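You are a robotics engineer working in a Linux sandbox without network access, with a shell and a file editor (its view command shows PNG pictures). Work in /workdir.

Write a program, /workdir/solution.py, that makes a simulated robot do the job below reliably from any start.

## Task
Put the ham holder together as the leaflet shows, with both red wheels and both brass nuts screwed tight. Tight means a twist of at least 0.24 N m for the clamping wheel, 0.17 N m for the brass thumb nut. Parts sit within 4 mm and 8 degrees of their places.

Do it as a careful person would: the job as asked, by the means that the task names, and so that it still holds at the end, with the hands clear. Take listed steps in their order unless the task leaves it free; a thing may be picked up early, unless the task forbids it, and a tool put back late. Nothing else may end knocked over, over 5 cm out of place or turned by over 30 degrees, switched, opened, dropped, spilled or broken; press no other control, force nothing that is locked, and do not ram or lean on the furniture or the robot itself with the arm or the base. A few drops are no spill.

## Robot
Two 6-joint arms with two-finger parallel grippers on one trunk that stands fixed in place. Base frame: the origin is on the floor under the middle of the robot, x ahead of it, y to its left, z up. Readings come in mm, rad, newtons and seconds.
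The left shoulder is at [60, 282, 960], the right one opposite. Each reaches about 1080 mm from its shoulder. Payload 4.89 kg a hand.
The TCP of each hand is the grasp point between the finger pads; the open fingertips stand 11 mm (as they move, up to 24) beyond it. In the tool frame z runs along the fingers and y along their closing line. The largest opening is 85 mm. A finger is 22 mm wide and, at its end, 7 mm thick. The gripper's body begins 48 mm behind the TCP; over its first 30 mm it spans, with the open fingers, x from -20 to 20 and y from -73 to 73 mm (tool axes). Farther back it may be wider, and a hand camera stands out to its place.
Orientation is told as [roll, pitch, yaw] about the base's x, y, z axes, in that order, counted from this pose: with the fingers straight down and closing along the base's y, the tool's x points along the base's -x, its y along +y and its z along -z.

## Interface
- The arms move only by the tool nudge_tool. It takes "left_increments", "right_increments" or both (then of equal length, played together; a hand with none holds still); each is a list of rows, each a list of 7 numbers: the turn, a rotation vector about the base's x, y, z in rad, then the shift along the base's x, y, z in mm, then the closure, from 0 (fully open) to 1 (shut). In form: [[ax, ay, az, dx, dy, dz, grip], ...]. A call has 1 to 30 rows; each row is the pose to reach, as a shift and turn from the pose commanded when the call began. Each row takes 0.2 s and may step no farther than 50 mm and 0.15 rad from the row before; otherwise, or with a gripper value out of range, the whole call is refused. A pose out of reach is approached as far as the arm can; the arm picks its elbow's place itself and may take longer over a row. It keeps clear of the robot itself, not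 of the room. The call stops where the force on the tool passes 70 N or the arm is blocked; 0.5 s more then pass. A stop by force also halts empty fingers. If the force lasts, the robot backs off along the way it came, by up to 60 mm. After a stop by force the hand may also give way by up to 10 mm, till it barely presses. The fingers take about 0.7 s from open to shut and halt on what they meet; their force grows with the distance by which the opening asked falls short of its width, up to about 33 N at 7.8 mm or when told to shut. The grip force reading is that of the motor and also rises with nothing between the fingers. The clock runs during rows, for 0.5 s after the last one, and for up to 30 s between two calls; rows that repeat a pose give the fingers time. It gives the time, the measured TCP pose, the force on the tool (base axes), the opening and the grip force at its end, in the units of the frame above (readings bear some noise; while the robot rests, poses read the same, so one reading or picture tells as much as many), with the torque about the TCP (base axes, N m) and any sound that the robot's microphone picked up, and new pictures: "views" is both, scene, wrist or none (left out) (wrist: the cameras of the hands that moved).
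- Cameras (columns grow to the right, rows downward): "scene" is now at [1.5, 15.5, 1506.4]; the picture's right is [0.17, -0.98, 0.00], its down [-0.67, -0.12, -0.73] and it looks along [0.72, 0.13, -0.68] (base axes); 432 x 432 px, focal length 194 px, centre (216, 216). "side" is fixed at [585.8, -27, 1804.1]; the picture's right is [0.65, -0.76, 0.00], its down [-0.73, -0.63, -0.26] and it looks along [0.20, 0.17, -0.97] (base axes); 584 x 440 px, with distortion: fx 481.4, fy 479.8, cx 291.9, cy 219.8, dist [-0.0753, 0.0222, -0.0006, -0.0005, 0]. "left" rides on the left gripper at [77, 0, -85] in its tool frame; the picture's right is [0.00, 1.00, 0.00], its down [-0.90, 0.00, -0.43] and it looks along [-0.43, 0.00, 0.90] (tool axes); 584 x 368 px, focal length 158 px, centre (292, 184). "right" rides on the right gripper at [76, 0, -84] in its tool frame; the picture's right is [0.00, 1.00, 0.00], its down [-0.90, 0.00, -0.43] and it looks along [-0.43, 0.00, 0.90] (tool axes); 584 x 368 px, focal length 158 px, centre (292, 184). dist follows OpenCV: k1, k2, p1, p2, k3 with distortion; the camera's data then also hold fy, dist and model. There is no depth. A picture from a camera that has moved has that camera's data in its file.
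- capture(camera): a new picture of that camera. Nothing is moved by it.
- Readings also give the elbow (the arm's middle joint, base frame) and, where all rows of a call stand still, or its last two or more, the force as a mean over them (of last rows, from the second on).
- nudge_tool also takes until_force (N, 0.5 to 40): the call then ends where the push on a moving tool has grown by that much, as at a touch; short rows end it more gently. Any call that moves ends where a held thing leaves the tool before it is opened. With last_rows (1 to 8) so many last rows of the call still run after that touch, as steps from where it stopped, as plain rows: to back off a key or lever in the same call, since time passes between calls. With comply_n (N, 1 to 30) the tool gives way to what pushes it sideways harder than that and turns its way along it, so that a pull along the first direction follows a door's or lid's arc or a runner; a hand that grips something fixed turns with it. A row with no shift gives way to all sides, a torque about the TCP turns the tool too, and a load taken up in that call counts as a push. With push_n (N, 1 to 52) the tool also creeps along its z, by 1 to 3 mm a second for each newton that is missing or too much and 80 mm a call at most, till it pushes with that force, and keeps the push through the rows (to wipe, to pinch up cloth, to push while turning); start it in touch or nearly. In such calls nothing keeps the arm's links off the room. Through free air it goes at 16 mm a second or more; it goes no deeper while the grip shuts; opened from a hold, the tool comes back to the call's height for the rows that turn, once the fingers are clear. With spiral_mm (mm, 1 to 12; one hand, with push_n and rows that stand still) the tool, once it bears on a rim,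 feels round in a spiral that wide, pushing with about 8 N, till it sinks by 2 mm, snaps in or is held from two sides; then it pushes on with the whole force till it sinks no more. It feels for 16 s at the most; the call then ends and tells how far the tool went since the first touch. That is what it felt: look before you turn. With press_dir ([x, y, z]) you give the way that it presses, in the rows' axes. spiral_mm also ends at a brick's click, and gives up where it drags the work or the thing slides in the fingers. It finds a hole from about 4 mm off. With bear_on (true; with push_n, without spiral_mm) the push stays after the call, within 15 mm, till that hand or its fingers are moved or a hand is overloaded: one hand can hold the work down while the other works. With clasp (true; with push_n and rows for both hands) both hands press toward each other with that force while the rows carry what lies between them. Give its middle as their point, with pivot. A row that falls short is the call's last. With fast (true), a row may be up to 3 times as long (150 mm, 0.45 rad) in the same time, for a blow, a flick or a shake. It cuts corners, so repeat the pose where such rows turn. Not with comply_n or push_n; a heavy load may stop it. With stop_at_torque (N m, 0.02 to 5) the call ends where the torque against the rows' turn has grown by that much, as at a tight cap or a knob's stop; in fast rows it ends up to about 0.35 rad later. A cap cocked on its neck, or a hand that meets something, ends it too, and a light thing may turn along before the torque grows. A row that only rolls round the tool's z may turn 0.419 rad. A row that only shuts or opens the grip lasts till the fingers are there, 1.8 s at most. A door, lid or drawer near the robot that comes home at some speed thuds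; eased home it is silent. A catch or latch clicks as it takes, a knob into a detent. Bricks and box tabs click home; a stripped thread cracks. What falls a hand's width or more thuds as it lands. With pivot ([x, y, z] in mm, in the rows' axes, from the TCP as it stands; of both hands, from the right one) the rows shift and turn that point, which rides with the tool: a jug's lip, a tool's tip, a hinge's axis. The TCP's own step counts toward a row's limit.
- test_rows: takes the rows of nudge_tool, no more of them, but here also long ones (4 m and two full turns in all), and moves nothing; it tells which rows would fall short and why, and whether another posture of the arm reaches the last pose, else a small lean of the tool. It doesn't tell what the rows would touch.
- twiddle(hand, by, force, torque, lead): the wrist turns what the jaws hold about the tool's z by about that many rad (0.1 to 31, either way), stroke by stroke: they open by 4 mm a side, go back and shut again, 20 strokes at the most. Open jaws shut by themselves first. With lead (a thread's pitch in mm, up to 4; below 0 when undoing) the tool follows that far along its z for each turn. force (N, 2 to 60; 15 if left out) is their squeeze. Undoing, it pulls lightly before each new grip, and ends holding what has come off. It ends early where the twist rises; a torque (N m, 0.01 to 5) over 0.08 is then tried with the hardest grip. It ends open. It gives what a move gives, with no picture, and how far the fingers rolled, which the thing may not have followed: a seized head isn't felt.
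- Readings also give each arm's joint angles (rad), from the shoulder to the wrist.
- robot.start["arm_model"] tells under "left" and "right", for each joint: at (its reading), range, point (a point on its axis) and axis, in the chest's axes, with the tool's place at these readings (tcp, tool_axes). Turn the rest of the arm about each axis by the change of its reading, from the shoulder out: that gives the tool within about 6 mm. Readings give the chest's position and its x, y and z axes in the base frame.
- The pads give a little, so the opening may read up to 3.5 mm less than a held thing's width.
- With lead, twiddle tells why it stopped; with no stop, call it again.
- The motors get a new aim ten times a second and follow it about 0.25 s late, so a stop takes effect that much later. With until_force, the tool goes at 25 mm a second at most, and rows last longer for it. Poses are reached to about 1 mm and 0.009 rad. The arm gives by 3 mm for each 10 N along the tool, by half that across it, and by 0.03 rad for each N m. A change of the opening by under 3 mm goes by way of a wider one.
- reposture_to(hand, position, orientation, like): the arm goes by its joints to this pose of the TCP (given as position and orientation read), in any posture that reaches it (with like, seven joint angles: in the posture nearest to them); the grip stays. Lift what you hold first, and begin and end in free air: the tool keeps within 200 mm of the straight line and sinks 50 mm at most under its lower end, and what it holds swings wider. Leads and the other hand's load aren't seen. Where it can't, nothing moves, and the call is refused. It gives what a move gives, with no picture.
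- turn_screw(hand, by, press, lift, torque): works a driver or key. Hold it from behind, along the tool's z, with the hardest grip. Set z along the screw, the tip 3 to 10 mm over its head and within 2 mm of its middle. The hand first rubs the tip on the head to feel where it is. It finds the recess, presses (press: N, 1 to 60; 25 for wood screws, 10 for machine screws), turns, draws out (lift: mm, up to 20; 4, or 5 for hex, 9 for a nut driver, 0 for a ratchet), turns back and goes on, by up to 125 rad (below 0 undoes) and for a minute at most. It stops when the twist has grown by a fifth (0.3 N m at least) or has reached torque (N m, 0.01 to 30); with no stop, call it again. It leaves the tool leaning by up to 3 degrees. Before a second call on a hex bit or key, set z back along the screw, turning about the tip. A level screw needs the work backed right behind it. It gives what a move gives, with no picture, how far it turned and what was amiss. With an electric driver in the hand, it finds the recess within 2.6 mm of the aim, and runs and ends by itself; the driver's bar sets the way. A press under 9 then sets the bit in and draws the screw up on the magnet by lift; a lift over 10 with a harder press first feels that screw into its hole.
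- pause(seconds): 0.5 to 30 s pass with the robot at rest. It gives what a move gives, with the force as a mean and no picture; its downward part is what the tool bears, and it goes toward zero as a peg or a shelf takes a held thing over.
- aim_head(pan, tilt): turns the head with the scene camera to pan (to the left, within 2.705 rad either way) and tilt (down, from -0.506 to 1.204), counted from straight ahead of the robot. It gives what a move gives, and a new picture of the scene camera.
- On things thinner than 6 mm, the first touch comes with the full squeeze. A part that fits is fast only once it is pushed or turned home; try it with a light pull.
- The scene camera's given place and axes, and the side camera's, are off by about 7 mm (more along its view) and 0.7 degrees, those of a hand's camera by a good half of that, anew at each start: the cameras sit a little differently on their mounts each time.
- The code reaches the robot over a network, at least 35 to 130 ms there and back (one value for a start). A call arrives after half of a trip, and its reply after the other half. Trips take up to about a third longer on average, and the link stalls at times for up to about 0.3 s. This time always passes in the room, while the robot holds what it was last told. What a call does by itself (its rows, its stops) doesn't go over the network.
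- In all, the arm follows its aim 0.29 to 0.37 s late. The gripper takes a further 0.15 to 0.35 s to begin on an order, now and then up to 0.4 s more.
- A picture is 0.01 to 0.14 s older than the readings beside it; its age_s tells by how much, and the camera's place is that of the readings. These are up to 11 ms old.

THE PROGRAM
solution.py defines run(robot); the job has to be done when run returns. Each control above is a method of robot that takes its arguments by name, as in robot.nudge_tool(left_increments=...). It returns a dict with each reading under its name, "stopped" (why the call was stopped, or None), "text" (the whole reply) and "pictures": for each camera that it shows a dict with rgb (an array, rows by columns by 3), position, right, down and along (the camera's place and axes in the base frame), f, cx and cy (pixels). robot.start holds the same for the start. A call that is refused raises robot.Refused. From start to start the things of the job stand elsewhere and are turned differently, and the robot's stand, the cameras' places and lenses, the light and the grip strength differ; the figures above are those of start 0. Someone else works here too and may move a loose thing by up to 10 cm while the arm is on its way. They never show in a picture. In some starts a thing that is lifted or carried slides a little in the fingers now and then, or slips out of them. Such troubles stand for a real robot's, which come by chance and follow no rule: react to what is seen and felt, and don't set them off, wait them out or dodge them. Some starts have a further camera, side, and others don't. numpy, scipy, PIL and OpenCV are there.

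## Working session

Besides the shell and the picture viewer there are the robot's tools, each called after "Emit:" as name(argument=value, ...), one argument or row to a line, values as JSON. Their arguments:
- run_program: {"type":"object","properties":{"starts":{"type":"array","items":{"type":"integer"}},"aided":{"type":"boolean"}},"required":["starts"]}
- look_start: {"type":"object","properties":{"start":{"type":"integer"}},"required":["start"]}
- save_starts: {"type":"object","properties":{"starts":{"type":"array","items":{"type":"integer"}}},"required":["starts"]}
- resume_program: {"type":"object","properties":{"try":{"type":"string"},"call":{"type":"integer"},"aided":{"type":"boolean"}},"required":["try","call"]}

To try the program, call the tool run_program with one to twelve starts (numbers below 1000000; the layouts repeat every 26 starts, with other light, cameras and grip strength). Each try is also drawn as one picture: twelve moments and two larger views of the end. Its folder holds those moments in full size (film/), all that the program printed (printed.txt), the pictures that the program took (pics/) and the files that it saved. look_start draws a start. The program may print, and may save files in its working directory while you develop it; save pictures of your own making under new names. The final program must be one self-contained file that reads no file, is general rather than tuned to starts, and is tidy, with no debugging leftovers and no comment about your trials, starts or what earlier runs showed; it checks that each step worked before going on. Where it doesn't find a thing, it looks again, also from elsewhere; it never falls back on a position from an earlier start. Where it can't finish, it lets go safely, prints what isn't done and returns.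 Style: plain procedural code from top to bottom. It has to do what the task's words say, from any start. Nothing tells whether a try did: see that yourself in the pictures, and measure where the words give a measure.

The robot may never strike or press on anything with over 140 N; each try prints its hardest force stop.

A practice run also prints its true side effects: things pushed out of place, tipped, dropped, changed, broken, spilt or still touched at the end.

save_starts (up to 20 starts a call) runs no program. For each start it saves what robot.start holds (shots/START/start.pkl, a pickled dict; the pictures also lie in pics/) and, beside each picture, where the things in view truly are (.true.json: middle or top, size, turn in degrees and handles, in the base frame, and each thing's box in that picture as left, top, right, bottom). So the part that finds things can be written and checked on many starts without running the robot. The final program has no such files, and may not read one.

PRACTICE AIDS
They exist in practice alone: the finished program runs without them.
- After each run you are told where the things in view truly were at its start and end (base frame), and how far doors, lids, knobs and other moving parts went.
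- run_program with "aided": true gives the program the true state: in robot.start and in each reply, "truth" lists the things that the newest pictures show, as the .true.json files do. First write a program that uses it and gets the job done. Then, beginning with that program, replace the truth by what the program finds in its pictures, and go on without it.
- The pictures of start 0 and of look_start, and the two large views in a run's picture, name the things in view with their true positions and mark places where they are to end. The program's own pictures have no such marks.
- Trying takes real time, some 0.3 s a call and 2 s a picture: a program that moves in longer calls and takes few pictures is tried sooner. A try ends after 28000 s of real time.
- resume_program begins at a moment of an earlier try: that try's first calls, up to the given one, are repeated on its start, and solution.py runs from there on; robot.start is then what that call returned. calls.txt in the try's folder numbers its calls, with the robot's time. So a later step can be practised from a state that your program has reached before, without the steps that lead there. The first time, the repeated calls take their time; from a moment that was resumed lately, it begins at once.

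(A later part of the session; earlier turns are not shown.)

View /workdir/v/a.png

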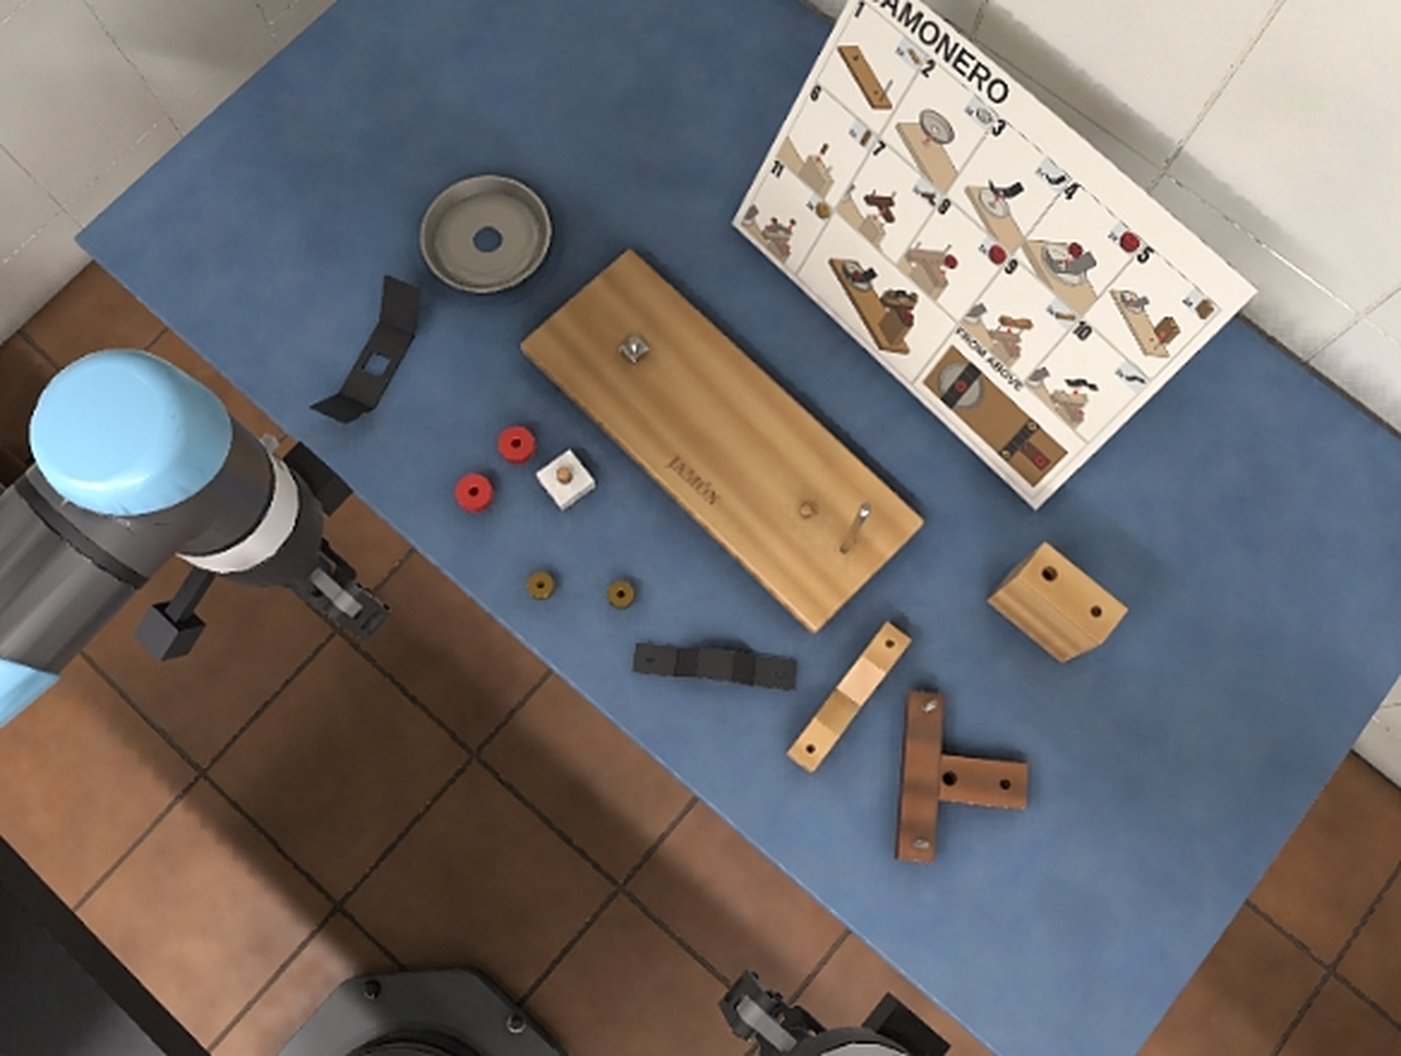

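View /workdir/v/b.png

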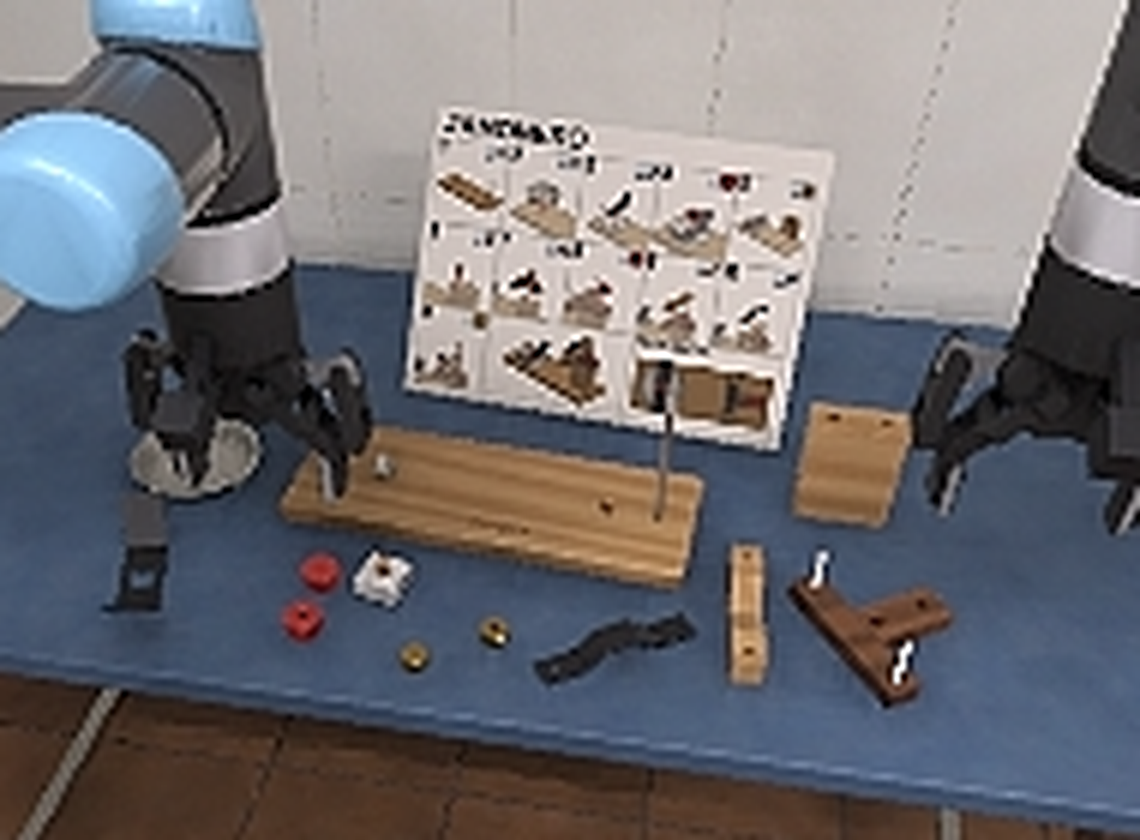

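View /workdir/v/c.png

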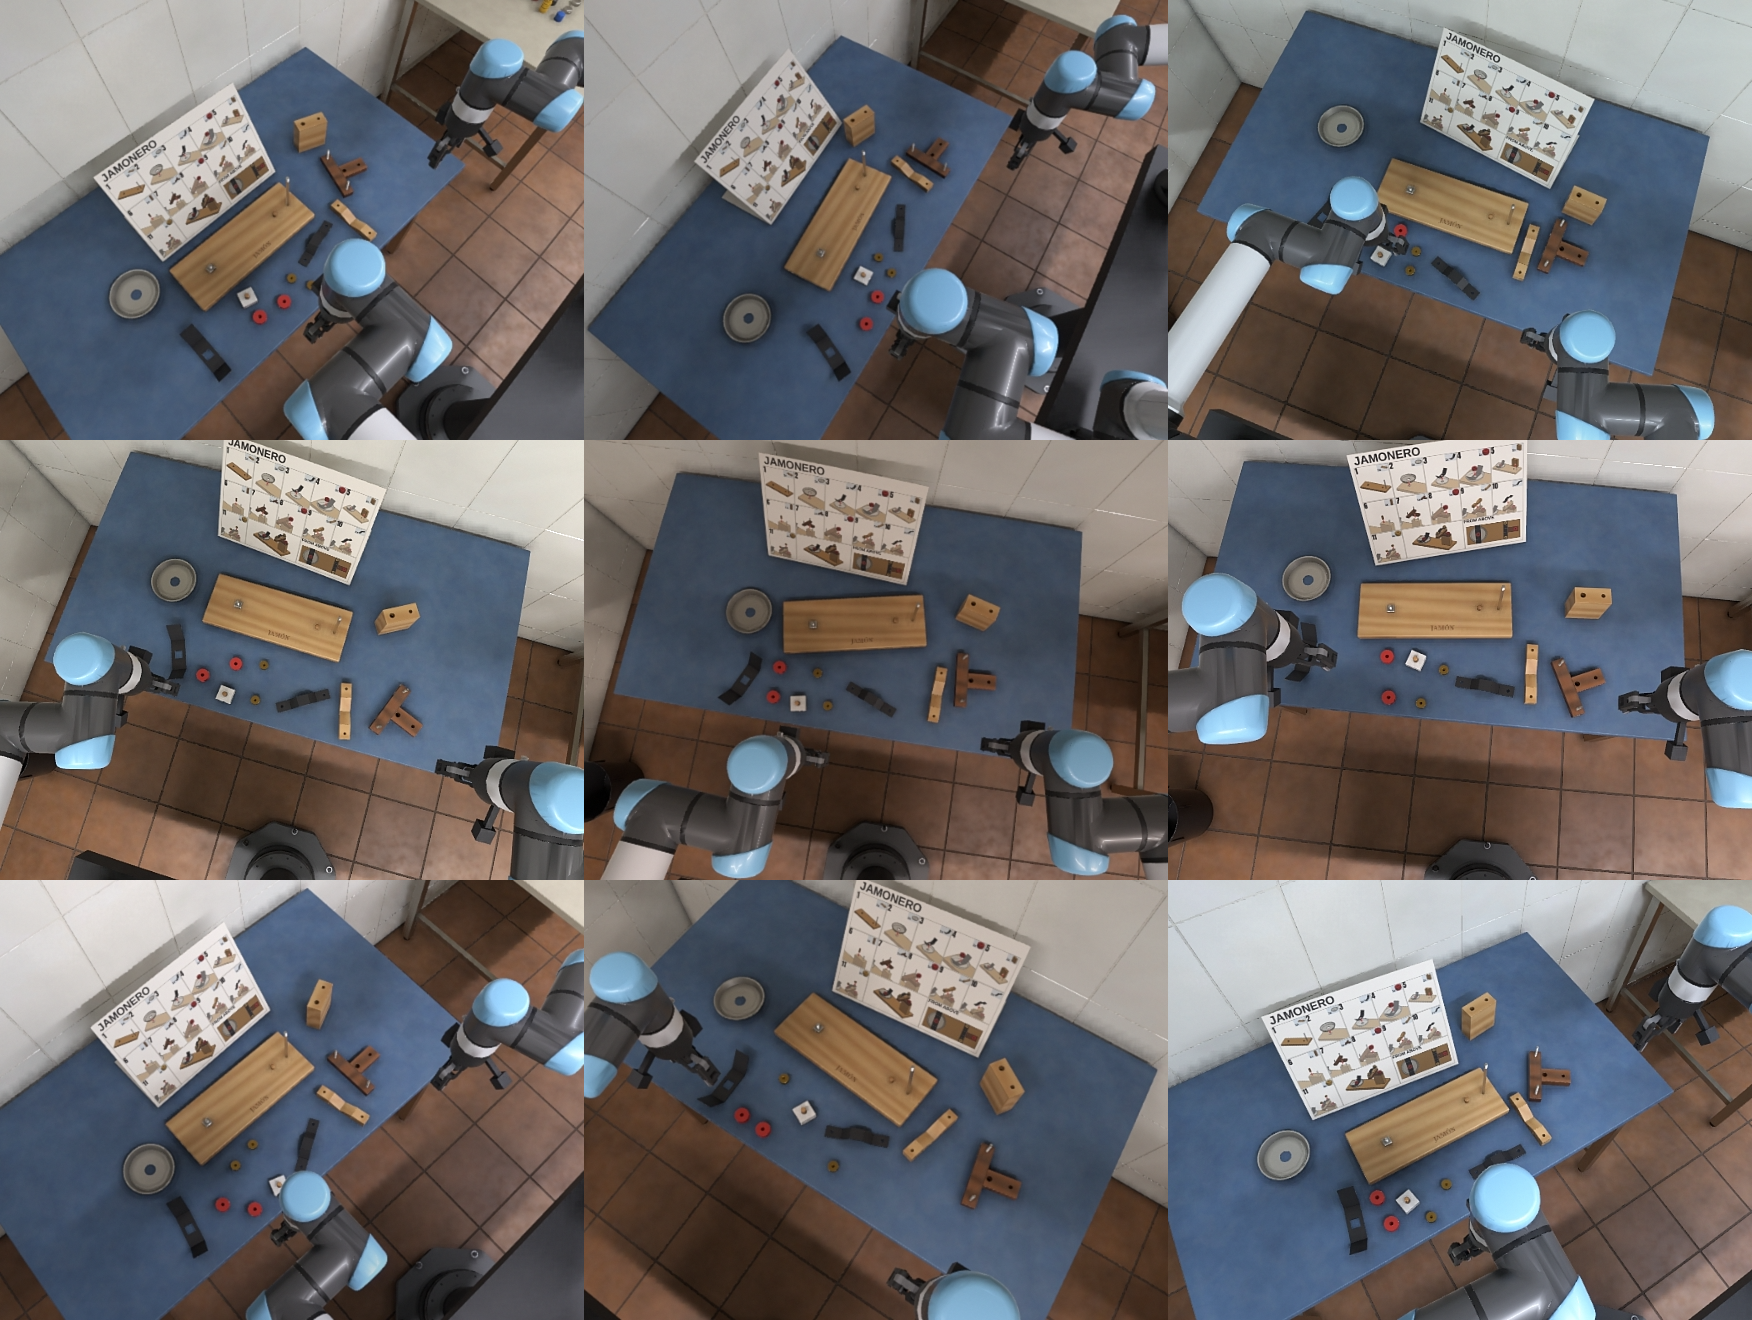

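```bash
cd /workdir; cat > tri.py <<'E'
import pickle,numpy as np,cv2
d=pickle.load(open('shots/0/start.pkl','rb'))['pictures']
def ray(p,u,v):
    if 'dist' in p:
        K=np.array([[p['f'],0,p['cx']],[0,p['fy'],p['cy']],[0,0,1]])
        x,y=cv2.undistortPoints(np.array([[[u,v]]],float),K,p['dist'])[0,0]
    else: x,y=(u-p['cx'])/p['f'],(v-p['cy'])/p['f']
    r=p['along']+x*p['right']+y*p['down']; return p['position'],r/np.linalg.norm(r)
def tri(rs):
    A=sum(np.eye(3)-np.outer(r,r) for o,r in rs);b=sum((np.eye(3)-np.outer(r,r))@o for o,r in rs);return np.linalg.solve(A,b)
for a,b in [((733,222),(403,388)),((1035,508),(778,450)),((1256,290),(836,155)),((863,512),(671,365)),((808,510),(606,507)),((634,349),(382,465))]:
    print(tri([ray(d['side'],a[0]/2.4,a[1]/2.4),ray(d['scene'],130+b[0]/6,120+b[1]/6)]).round())
E
python3 tri.py
```

```text
[1057.  333.  775.]
[1012.  -77.  776.]
[1152.  -93. 1033.]
[843.  33. 973.]
[868.  84. 793.]
[881. 307. 803.]
```

```bash
cd /workdir; cat > xlib.py <<'E'
import pickle
import numpy as np
import cv2
from scipy.spatial.transform import Rotation as Rot

DOWN = np.diag([-1.0, 1.0, -1.0])
S = {}
LOG = []

def keep(r, tag=''):
    for k, v in r.items():
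        if k not in ('pictures', 'text'):
            S[k] = v
    return r

def pose(h):
    return np.array(S[h + '_position'], float), Rot.from_euler('xyz', S[h + '_orientation']).as_matrix() @ DOWN

def ori(yaw=0, pitch=0, roll=0):
    return (Rot.from_euler('z', yaw) * Rot.from_euler('y', pitch) * Rot.from_euler('x', roll)).as_matrix() @ DOWN

GRIP = {'left': 0.0, 'right': 0.0}

def move(robot, h, p=None, R=None, grip=None, step=40, **kw):
    p0, R0 = pose(h)
    p = p0 if p is None else np.array(p, float)
    R = R0 if R is None else R
    if grip is not None: GRIP[h] = grip
    rv = Rot.from_matrix(R @ R0.T).as_rotvec()
    d = p - p0
    n = int(max(1, np.ceil(np.linalg.norm(d) / step), np.ceil(np.linalg.norm(rv) / 0.14)))
    if n > 30:
        move(robot, h, p0 + d / 2, Rot.from_rotvec(rv / 2).as_matrix() @ R0, step=step, **kw)
        return move(robot, h, p, R, step=step, **kw)
    rows = [[*map(float, rv * (i + 1) / n), *map(float, d * (i + 1) / n), GRIP[h]] for i in range(n)]
    r = keep(robot.nudge_tool(**{h + '_increments': rows}, **kw))
    p1, R1 = pose(h)
    print(h, 'move', p.round(1), 'err', (p1 - p).round(1), 'rot', Rot.from_matrix(R1 @ R.T).as_rotvec().round(4), 'F', S[h + '_ft_force'], 'gap', S[h + '_finger_gap'], S[h + '_grip_force'], r['stopped'], 't', S['time_s'])
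    return r

def snap(robot, cam, tag=''):
    r = robot.capture(camera=cam)
    pic = r['pictures'][cam]
    LOG.append(dict(tag=tag, cam=cam, pic=pic, S=dict(S), truth=r.get('truth')))
    return pic

def dump(name='log.pkl'):
    pickle.dump(LOG, open(name, 'wb'))
E
cat > e1.py <<'E'

def run(robot):
    keep(robot.start)
    print([m for m in dir(robot) if not m.startswith('_')])
    r = robot.capture(camera='left'); print(r['text'], r.keys())
    h = 'left'
    R = ori(-0.1, -0.63)
    cam_off = R @ np.array([77, 0, -85.])
    look = R @ np.array([-0.43, 0, 0.9])
    move(robot, h, [700, 250, 1080], R)
    for z, x in ((1000, 1150), (900, 1100), (820, 1058)):
        for y in (260, 130, 0):
            c = np.array([x + 0.11 * (y - 130), y, z]) - look * 190
            p = c - cam_off
            if p[2] < 950 and y < 100: p = p - look * 110
            p[2] = max(p[2], 850 if y > 100 else 950)
            if y < 100: move(robot, h, [S['left_position'][0] - 30, S['left_position'][1], max(p[2], S['left_position'][2])], R)
            move(robot, h, p, R)
            snap(robot, h, 'leaf')
    move(robot, h, [750, 250, 1050], ori())
    dump()
E
cat xlib.py e1.py > solution.py
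```

```text
(no output)
```

Emit:
run_program(
  starts=[0],
  aided=true,
)

```text
start 0: the program ran to its end; ended at 23 s after 24 calls; force stops 0; side effects: none; picture: runs/004_start0/film.png
truly, at the start (base frame, mm): ham holder board middle [881.0, 204.0, 824.0], turned -94.0 degrees; fat dish middle [890.0, 521.0, 748.0], turned -98.0 degrees; ham cradle middle [718.0, 510.0, 763.0], turned -73.0 degrees; wooden post middle [943.0, -137.0, 795.0], turned -91.0 degrees; dowel middle [751.0, 284.0, 760.0], turned -101.0 degrees; cross arm middle [776.0, -176.0, 772.0], turned -56.0 degrees; hoof saddle middle [766.0, -50.0, 753.0], turned -87.0 degrees; clamp bar middle [709.0, 61.0, 750.0], turned 34.0 degrees; clamping wheel middle [685.0, 340.0, 750.0], turned -66.0 degrees; brass thumb nut middle [660.0, 232.0, 748.0], turned -105.0 degrees; clamping wheel middle [746.0, 342.0, 750.0], turned -97.0 degrees; brass thumb nut middle [703.0, 170.0, 748.0], turned -91.0 degrees; dowel holder middle [751.0, 284.0, 750.0], turned -101.0 degrees
truly, at the end (base frame, mm): ham holder board middle [881.0, 204.0, 824.0], turned -94.0 degrees; fat dish middle [890.0, 521.0, 748.0], turned -98.0 degrees; ham cradle middle [718.0, 510.0, 763.0], turned -73.0 degrees; wooden post middle [943.0, -137.0, 795.0], turned -91.0 degrees; dowel middle [751.0, 284.0, 760.0], turned -101.0 degrees; cross arm middle [776.0, -176.0, 772.0], turned -56.0 degrees; hoof saddle middle [766.0, -50.0, 753.0], turned -87.0 degrees; clamp bar middle [709.0, 61.0, 750.0], turned 34.0 degrees; clamping wheel middle [685.0, 340.0, 750.0], turned -66.0 degrees; brass thumb nut middle [660.0, 232.0, 748.0], turned -105.0 degrees; clamping wheel middle [746.0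, 342.0, 750.0], turned -97.0 degrees; brass thumb nut middle [703.0, 170.0, 748.0], turned -91.0 degrees; dowel holder middle [751.0, 284.0, 750.0], turned -101.0 degrees
['Refused', 'start']
taken dict_keys(['stopped', 'text', 'taken', 'truth', 'pictures'])
left move [ 700.  250. 1080.] err [-1.1  0.8  0.2] rot [-0.0012  0.0041 -0.0042] F [-0.2, -0.5, -0.4] gap 85.3 0.0 None t 1.9
left move [1110.1  265.4 1066.7] err [-48.4  -3.7   0.5] rot [ 0.0043 -0.0055  0.0055] F [-0.1, -0.3, 0.9] gap 85.3 0.0 None t 4.8
left move [1095.8  135.4 1066.7] err [-34.4 120.8  -0.4] rot [ 0.0033 -0.0074  0.007 ] F [0.4, 0.1, 0.2] gap 85.3 0.1 None t 5.8
left move [1031.4  256.2 1066.7] err [ 0.1 -0.4 -0.3] rot [-0.004   0.0004 -0.0009] F [0.4, -0.2, -0.1] gap 85.3 0.0 None t 7.2
left move [1081.5    5.4 1066.7] err [-35.5 179.6   0.7] rot [-0.0049 -0.0086 -0.004 ] F [0.0, 0.4, 0.3] gap 85.3 0.1 None t 8.7
left move [1060.1  265.4  966.7] err [-0.4  0.5 -0.4] rot [ 0.0037  0.0046 -0.0037] F [-0.4, 0.6, 0.7] gap 85.3 0.1 None t 10.3
left move [1045.8  135.4  966.7] err [-0.4 -0.5 -0. ] rot [-0.0035 -0.0027  0.0036] F [-0.5, -0.2, -0.5] gap 85.3 0.1 None t 12.1
left move [1015.4  134.9  966.7] err [-0.1  0.4 -0.2] rot [-0.0002 -0.002   0.001 ] F [0.2, 0.0, 0.1] gap 85.3 0.0 None t 13.1
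left move [1031.5    5.4  966.7] err [-7.9 45.1 -0.6] rot [0.0002 0.002  0.001 ] F [-0.2, 0.4, 0.0] gap 85.3 0.1 None t 14.4
left move [1018.1  265.4  886.7] err [ 3.  -1.2  0.8] rot [-0.0019 -0.0028 -0.0012] F [-0.6, 0.0, -0.8] gap 85.3 0.2 None t 16.5
left move [1003.8  135.4  886.7] err [-1.5  0.2 -1.6] rot [-0.0002 -0.002   0.    ] F [-0.5, -0.2, -0.2] gap 85.3 0.1 None t 18.1
left move [972.3 135.6 950. ] err [ 0.6 -0.6  0.7] rot [-0.0018 -0.0018 -0.0012] F [0.0, -0.3, -0.3] gap 85.3 0.0 None t 19.3
left move [893.4  15.1 950. ] err [-2.   1.3  0.4] rot [ 0.0056 -0.0006 -0.0009] F [-0.3, 0.3, -0.8] gap 85.3 0.1 None t 20.8
left move [ 750.  250. 1050.] err [ 2.1 -0.7  0.7] rot [0. 0. 0.] F [0.2, -0.3, 0.7] gap 85.3 0.1 None t 23.4
```

```bash
cd /workdir; ls -R runs/004_start0; cat runs/004_start0/calls.txt | head -30; python3 - <<'E'
from PIL import Image
import glob
fs=sorted(glob.glob('/workdir/runs/004_start0/pics/*left.png'))
print(fs)
W=Image.new('RGB',(584*3,368*4))
for i,f in enumerate(fs[:12]):
    W.paste(Image.open(f).rotate(180),((i%3)*584,(i//3)*368))
W.save('/workdir/v/c.png')
E
```

```text
runs/004_start0:
calls.txt
film
film.png
log.pkl
pics
printed.txt
solution.py

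runs/004_start0/film:
00_0s.png
01_0s.png
02_6s.png
03_6s.png
04_12s.png
05_12s.png
06_18s.png
07_18s.png
08_23s.png
09_23s.png
10_23s.png
11_23s.png

runs/004_start0/pics:
000_left.json
000_left.png
000_right.json
000_right.png
000_scene.json
000_scene.png
000_side.json
000_side.png
001_left.json
001_left.png
004_left.json
004_left.png
007_left.json
007_left.png
010_left.json
010_left.png
012_left.json
012_left.png
015_left.json
015_left.png
018_left.json
018_left.png
020_left.json
020_left.png
023_left.json
023_left.png
026_left.json
026_left.png
1 0.1 s capture
2 1.9 s nudge_tool
3 4.8 s nudge_tool
4 4.9 s capture
5 5.8 s nudge_tool
6 5.9 s capture
7 7.2 s nudge_tool
8 8.7 s nudge_tool
9 8.8 s capture
10 10.3 s nudge_tool
11 10.6 s capture
12 12.1 s nudge_tool
13 12.2 s capture
14 13.1 s nudge_tool
15 14.4 s nudge_tool
16 14.5 s capture
17 16.5 s nudge_tool
18 16.6 s capture
19 18.1 s nudge_tool
20 18.1 s capture
21 19.3 s nudge_tool
22 20.8 s nudge_tool
23 20.9 s capture
24 23.4 s nudge_tool
['/workdir/runs/004_start0/pics/000_left.png', '/workdir/runs/004_start0/pics/001_left.png', '/workdir/runs/004_start0/pics/004_left.png', '/workdir/runs/004_start0/pics/007_left.png', '/workdir/runs/004_start0/pics/010_left.png', '/workdir/runs/004_start0/pics/012_left.png', '/workdir/runs/004_start0/pics/015_left.png', '/workdir/runs/004_start0/pics/018_left.png', '/workdir/runs/004_start0/pics/020_left.png', '/workdir/runs/004_start0/pics/023_left.png', '/workdir/runs/004_start0/pics/026_left.png']
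```

View /workdir/v/c.png

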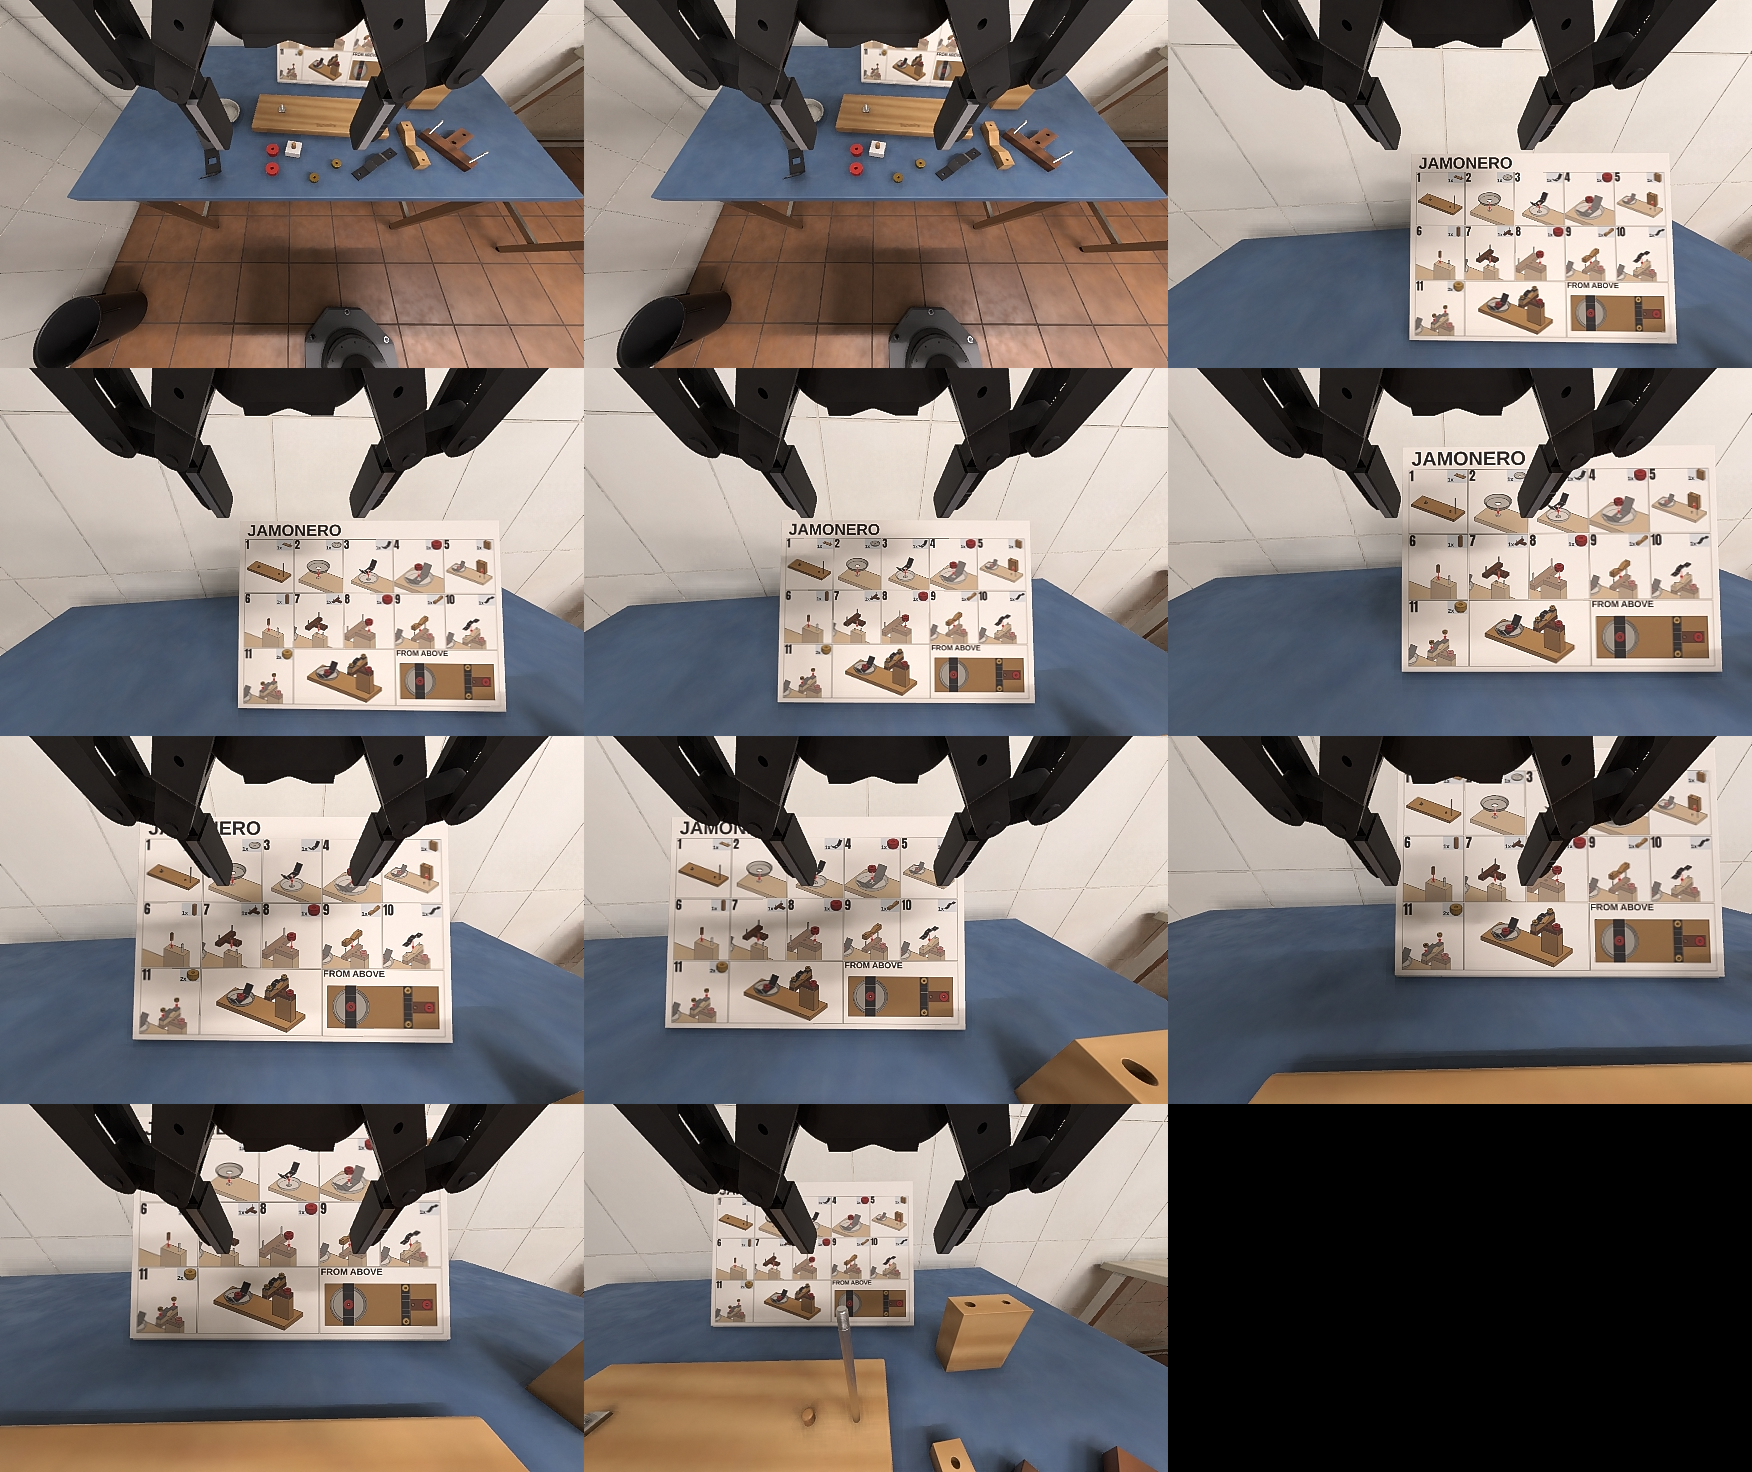

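View /workdir/runs/004_start0/film.png

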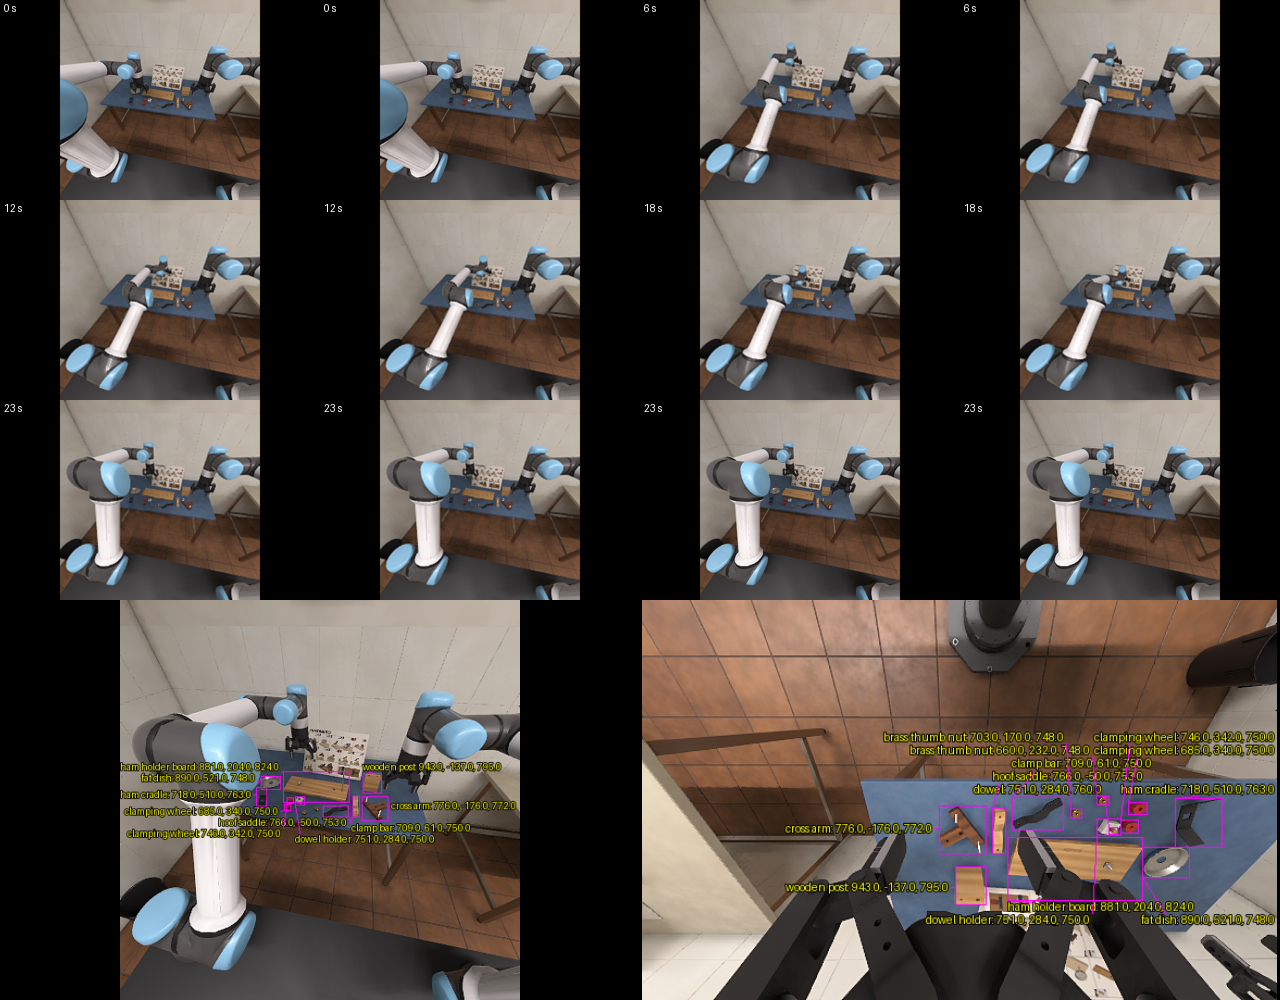

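```bash
cd /workdir; cat > sr.py <<'E'
import cv2,numpy as np,glob
fs=sorted(glob.glob('runs/004_start0/pics/*left.png'))[2:10]
ims=[cv2.rotate(cv2.imread(f),cv2.ROTATE_180) for f in fs]
k=5
ups=[cv2.resize(i,None,fx=k,fy=k,interpolation=cv2.INTER_LANCZOS4) for i in ims]
ref=ups[4]
sift=cv2.SIFT_create()
g=lambda i:cv2.cvtColor(i,cv2.COLOR_BGR2GRAY)
m=np.zeros(ref.shape[:2],np.uint8); m[75*k:310*k,130*k:455*k]=255
k0,d0=sift.detectAndCompute(g(ref),m)
st=[]
for u,i in zip(ups,ims):
    k1,d1=sift.detectAndCompute(g(u),None)
    ms=[a for a,b in cv2.BFMatcher().knnMatch(d1,d0,k=2) if a.distance<0.75*b.distance]
    ms=[a for a in ms if np.hypot(*(np.array(k1[a.queryIdx].pt)-k0[a.trainIdx].pt))>3 or u is ref]
    H,inl=cv2.findHomography(np.float32([k1[a.queryIdx].pt for a in ms]),np.float32([k0[a.trainIdx].pt for a in ms]),cv2.RANSAC,2.5)
    w=cv2.warpPerspective(u,H,ref.shape[1::-1]).astype(np.float32)
    dark=cv2.morphologyEx((g(u)<70).astype(np.uint8),cv2.MORPH_OPEN,np.ones((45,45),np.uint8))
    dark=cv2.dilate(dark,np.ones((41,41),np.uint8))
    w[cv2.warpPerspective(dark,H,ref.shape[1::-1])>0]=np.nan
    st.append(w[75*k:310*k,130*k:455*k])
o=np.nan_to_num(np.nanmedian(st,0))
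o=o+1.2*(o-cv2.GaussianBlur(o,(0,0),3))
cv2.imwrite('v/leaf.png',o.clip(0,255).astype(np.uint8))
E
python3 sr.py 2>/dev/null
```

```text
(no output)
```

View /workdir/v/leaf.png

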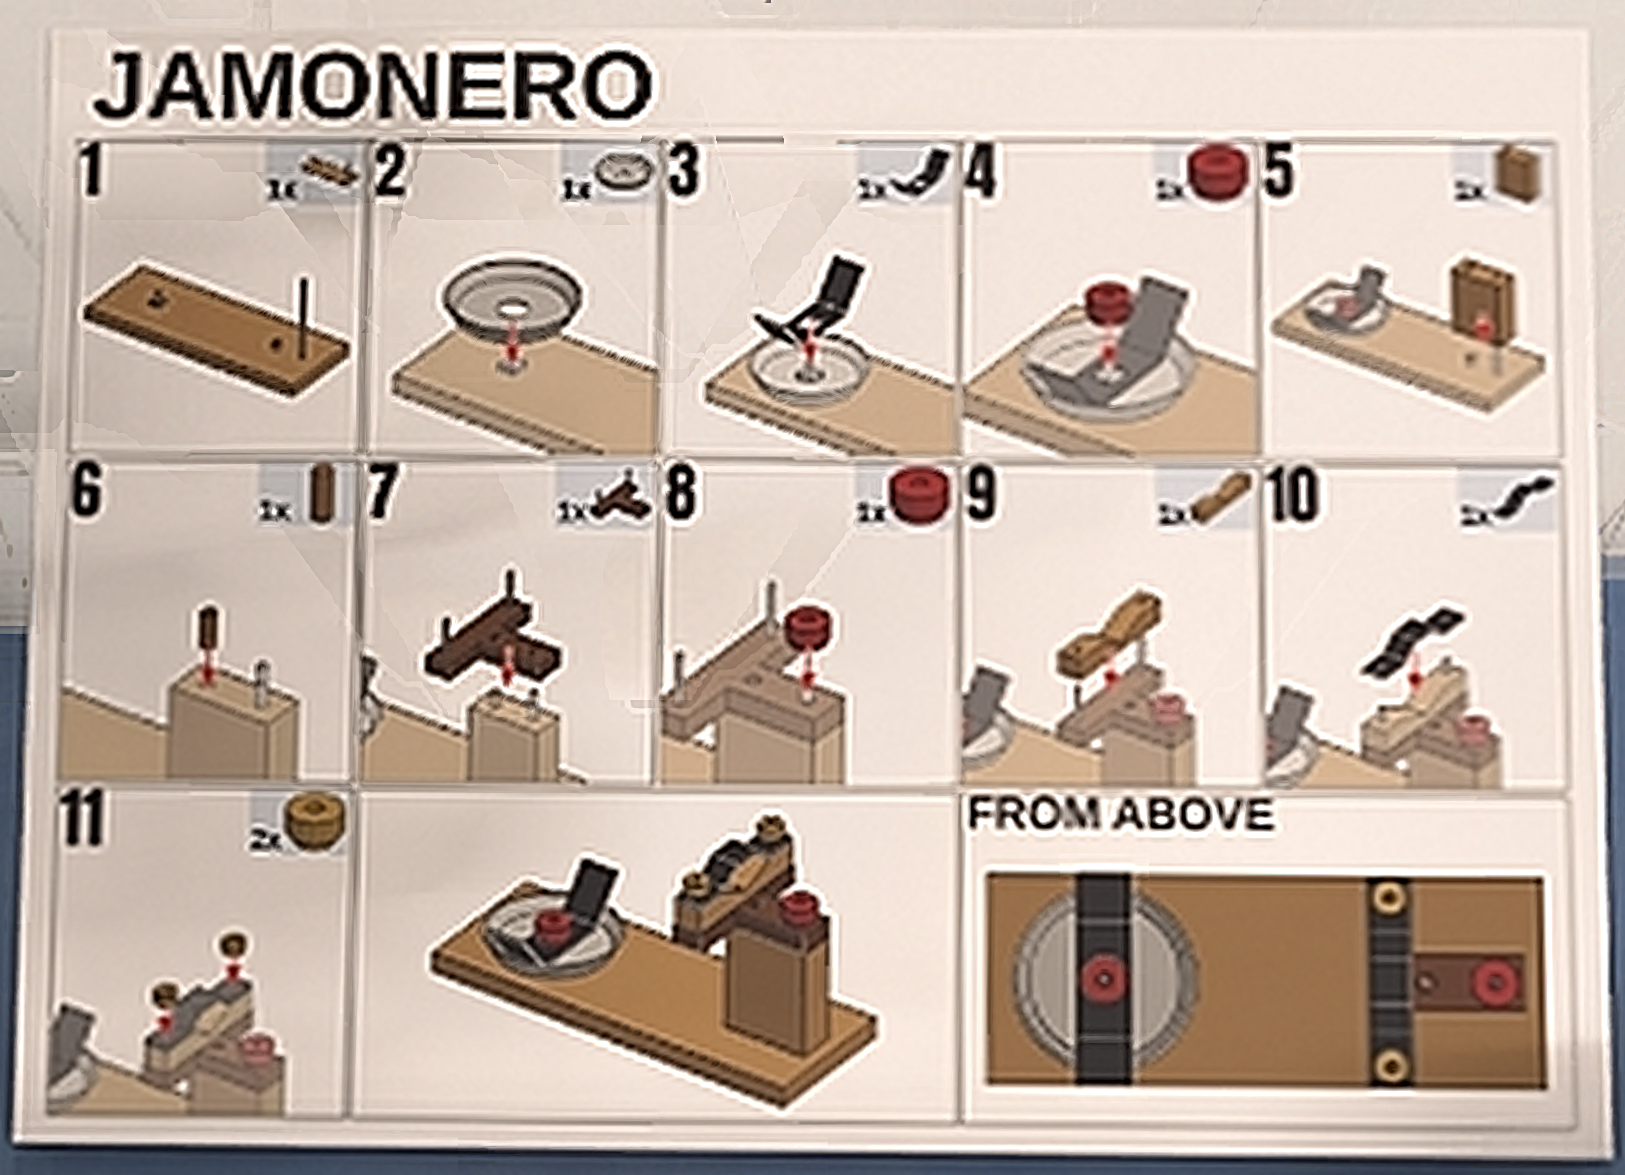

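```bash
cd /workdir; cat > e2.py <<'E'

def run(robot):
    keep(robot.start)
    def views(h, name, c, top, yaws=(0, 0.9, -0.9, 1.6), back=(25,), pitch=0):
        for yaw in yaws:
            for b in back:
                R = ori(yaw) if not pitch else ori(0.3, pitch) @ Rot.from_euler('z', -yaw).as_matrix()
                p = np.array([c[0] + b * np.cos(yaw), c[1] + b * np.sin(yaw), top + 35])
                move(robot, h, p, R)
                snap(robot, h, name)
    h = 'left'
    move(robot, h, [750, 300, 950], ori())
    snap(robot, h, 'over')
    views(h, 'wheel', [700, 340], 776)
    views(h, 'dowel', [735, 284], 776)
    views(h, 'nut', [680, 200], 765)
    views(h, 'bar', [709, 61], 775)
    move(robot, h, [750, 300, 850], ori())
    views(h, 'cradle', [718, 510], 790)
    views(h, 'dish', [890, 521], 775)
    move(robot, h, [890, 400, 850], ori())
    views(h, 'boss', [889, 320], 800)
    move(robot, h, [850, 200, 950], ori())
    snap(robot, h, 'board')
    views(h, 'rod', [830, 70], 912, yaws=(0, -0.8, -1.6))
    move(robot, h, [850, 200, 950], ori(-1.57))
    move(robot, h, [870, 120, 830], ori(-1.57)); snap(robot, h, 'peg')
    move(robot, h, [860, 130, 830], ori(-0.8)); snap(robot, h, 'peg')
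    move(robot, h, [800, 300, 950], ori())
    h = 'right'
    move(robot, h, [780, -120, 950], ori())
    snap(robot, h, 'over')
    views(h, 'saddle', [766, -50], 810)
    views(h, 'arm', [776, -176], 810)
    move(robot, h, [850, -150, 900], ori())
    views(h, 'post', [905, -150], 850, yaws=(0, 0.6, -0.6))
    move(robot, h, [955, -137, 890], ori(0, -0.35)); snap(robot, h, 'post')
    move(robot, h, [700, -250, 950], ori())
    h = 'left'
    move(robot, h, [889, 324, 850], ori(1.5))
    move(robot, h, [889, 324, 782], ori(1.5), step=15)
    snap(robot, h, 'grasp')
    move(robot, h, None, None, grip=1)
    move(robot, h, None, None, grip=1)
    snap(robot, h, 'grasp')
    for i in range(4):
        move(robot, h, pose(h)[0] + [0, 20, 0], step=8)
        print(S['left_torque'])
    move(robot, h, None, None, grip=0)
    move(robot, h, pose(h)[0] + [0, 0, 150])
    snap(robot, h, 'end')
    dump()
E
cat xlib.py e2.py > solution.py
```

```text
(no output)
```

Emit:
run_program(
  starts=[0],
  aided=true,
)

```text
start 0: the program ran to its end; ended at 170 s after 115 calls; force stops 0; side effects: none; picture: runs/005_start0/film.png
truly, at the start (base frame, mm): ham holder board middle [881.0, 204.0, 824.0], turned -94.0 degrees; fat dish middle [890.0, 521.0, 748.0], turned -98.0 degrees; ham cradle middle [718.0, 510.0, 763.0], turned -73.0 degrees; wooden post middle [943.0, -137.0, 795.0], turned -91.0 degrees; dowel middle [751.0, 284.0, 760.0], turned -101.0 degrees; cross arm middle [776.0, -176.0, 772.0], turned -56.0 degrees; hoof saddle middle [766.0, -50.0, 753.0], turned -87.0 degrees; clamp bar middle [709.0, 61.0, 750.0], turned 34.0 degrees; clamping wheel middle [685.0, 340.0, 750.0], turned -66.0 degrees; brass thumb nut middle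 [660.0, 232.0, 748.0], turned -105.0 degrees; clamping wheel middle [746.0, 342.0, 750.0], turned -97.0 degrees; brass thumb nut middle [703.0, 170.0, 748.0], turned -91.0 degrees; dowel holder middle [751.0, 284.0, 750.0], turned -101.0 degrees
truly, at the end (base frame, mm): ham holder board middle [881.0, 276.0, 824.0], turned -94.0 degrees; fat dish middle [892.0, 542.0, 748.0], turned -100.0 degrees; ham cradle middle [747.0, 573.0, 763.0], turned -76.0 degrees; wooden post middle [943.0, -137.0, 795.0], turned -91.0 degrees; dowel middle [751.0, 284.0, 760.0], turned -101.0 degrees; cross arm middle [776.0, -176.0, 772.0], turned -56.0 degrees; hoof saddle middle [766.0, -50.0, 753.0], turned -87.0 degrees; clamp bar middle [709.0, 61.0, 750.0], turned 34.0 degrees; clamping wheel middle [685.0, 340.0, 750.0], turned -66.0 degrees; brass thumb nut middle [660.0, 232.0, 748.0], turned -105.0 degrees; clamping wheel middle [746.0, 342.0, 750.0], turned -97.0 degrees; brass thumb nut middle [703.0, 170.0, 748.0], turned -91.0 degrees; dowel holder middle [751.0, 284.0, 750.0], turned -101.0 degrees; leaflet middle [1141.0, 125.0, 873.0], turned -96.0 degrees
0.5] gap 85.2 0.1 None t 129.0
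right move [ 791.5 -156.4  845. ] err [ 1.7 -0.2 -0.3] rot [-0.0012 -0.0016  0.002 ] F [-0.3, -0.3, -0.8] gap 85.2 0.1 None t 131.2
right move [ 791.5 -195.6  845. ] err [-1.4  0.2  0.1] rot [-0.0016 -0.0012 -0.    ] F [0.4, 0.1, -0.4] gap 85.2 0.0 None t 134.6
right move [ 775.3 -151.   845. ] err [0.4 0.4 0.9] rot [ 0.002   0.0001 -0.001 ] F [1.0, -0.2, -0.4] gap 85.2 0.0 None t 139.0
right move [ 850. -150.  900.] err [ 0.2 -0.1 -0.4] rot [-0.002  0.002 -0.003] F [-0.8, 0.4, 0.0] gap 85.2 0.0 None t 142.2
right move [ 930. -150.  885.] err [-0.5  0.5 -1.5] rot [-0.    -0.004 -0.002] F [0.3, 1.1, 0.5] gap 85.2 0.0 None t 143.6
right move [ 925.6 -135.9  885. ] err [-0.4 -2.5  1. ] rot [ 0.0011 -0.0016  0.007 ] F [0.1, -0.7, 1.1] gap 85.2 0.1 None t 145.5
right move [ 925.6 -164.1  885. ] err [0.6 1.8 0.2] rot [ 0.004   0.0058 -0.002 ] F [-0.4, 0.4, 0.4] gap 85.2 0.1 None t 148.1
right move [ 955. -137.  890.] err [ 0.9 -0.8  0.4] rot [-0.0019  0.004  -0.0027] F [-0.2, 1.1, 0.0] gap 85.2 0.0 None t 149.9
right move [ 700. -250.  950.] err [0.2 0.3 0.9] rot [ 0.003 -0.01   0.   ] F [-0.4, -1.1, -0.9] gap 85.2 0.0 None t 152.3
left move [889. 324. 850.] err [-0.4 -0.8  0.1] rot [-0.0038  0.0033  0.003 ] F [0.0, 0.0, -0.3] gap 85.3 0.0 None t 155.2
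left move [889. 324. 782.] err [-0.1  0.3 -0.6] rot [-0.0021 -0.0019  0.001 ] F [0.1, -0.4, 0.1] gap 85.3 0.0 None t 156.9
left move [888.9 324.3 781.4] err [ 0.7 -0.2  7. ] rot [ 0.0036 -0.0053 -0.005 ] F [-3.5, 0.5, 13.8] gap 19.9 33.2 None t 159.1
left move [889.6 324.1 788.4] err [0. 0. 0.] rot [0. 0. 0.] F [-3.4, 0.0, 13.9] gap 19.9 33.1 None t 160.1
left move [889.6 344.1 788.4] err [ 0.3 -6.  -0.3] rot [-0.0091 -0.0013  0.    ] F [2.1, -14.4, 13.6] gap 19.9 32.9 None t 161.4
[-0.17, 0.3, 0.09]
left move [889.9 358.1 788.1] err [-0.3 -0.1  0.1] rot [ 0.0003  0.004  -0.004 ] F [-0.7, -16.0, 13.0] gap 19.9 33.2 None t 162.8
[-0.13, 0.21, 0.06]
left move [889.6 378.  788.2] err [ 0.2 -0.2  0. ] rot [-0.0021 -0.0018  0.004 ] F [-1.1, -15.6, 13.7] gap 19.9 32.6 None t 164.1
[-0.2, 0.11, 0.09]
left move [889.8 397.8 788.2] err [ 0.  -0.4  0. ] rot [ 0.002  -0.0001  0.    ] F [0.9, -14.8, 14.4] gap 19.9 32.8 None t 165.4
[-0.19, 0.26, 0.0]
left move [889.8 397.4 788.2] err [ 0.   0.  -0.1] rot [0.0001 0.001  0.001 ] F [0.3, -0.2, 1.1] gap 85.1 0.0 None t 168.2
left move [889.8 397.4 938.1] err [-1.6  5.9 -6.2] rot [ 0.009   0.0003 -0.    ] F [1.2, 0.9, -0.1] gap 85.1 0.0 None t 169.7
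```

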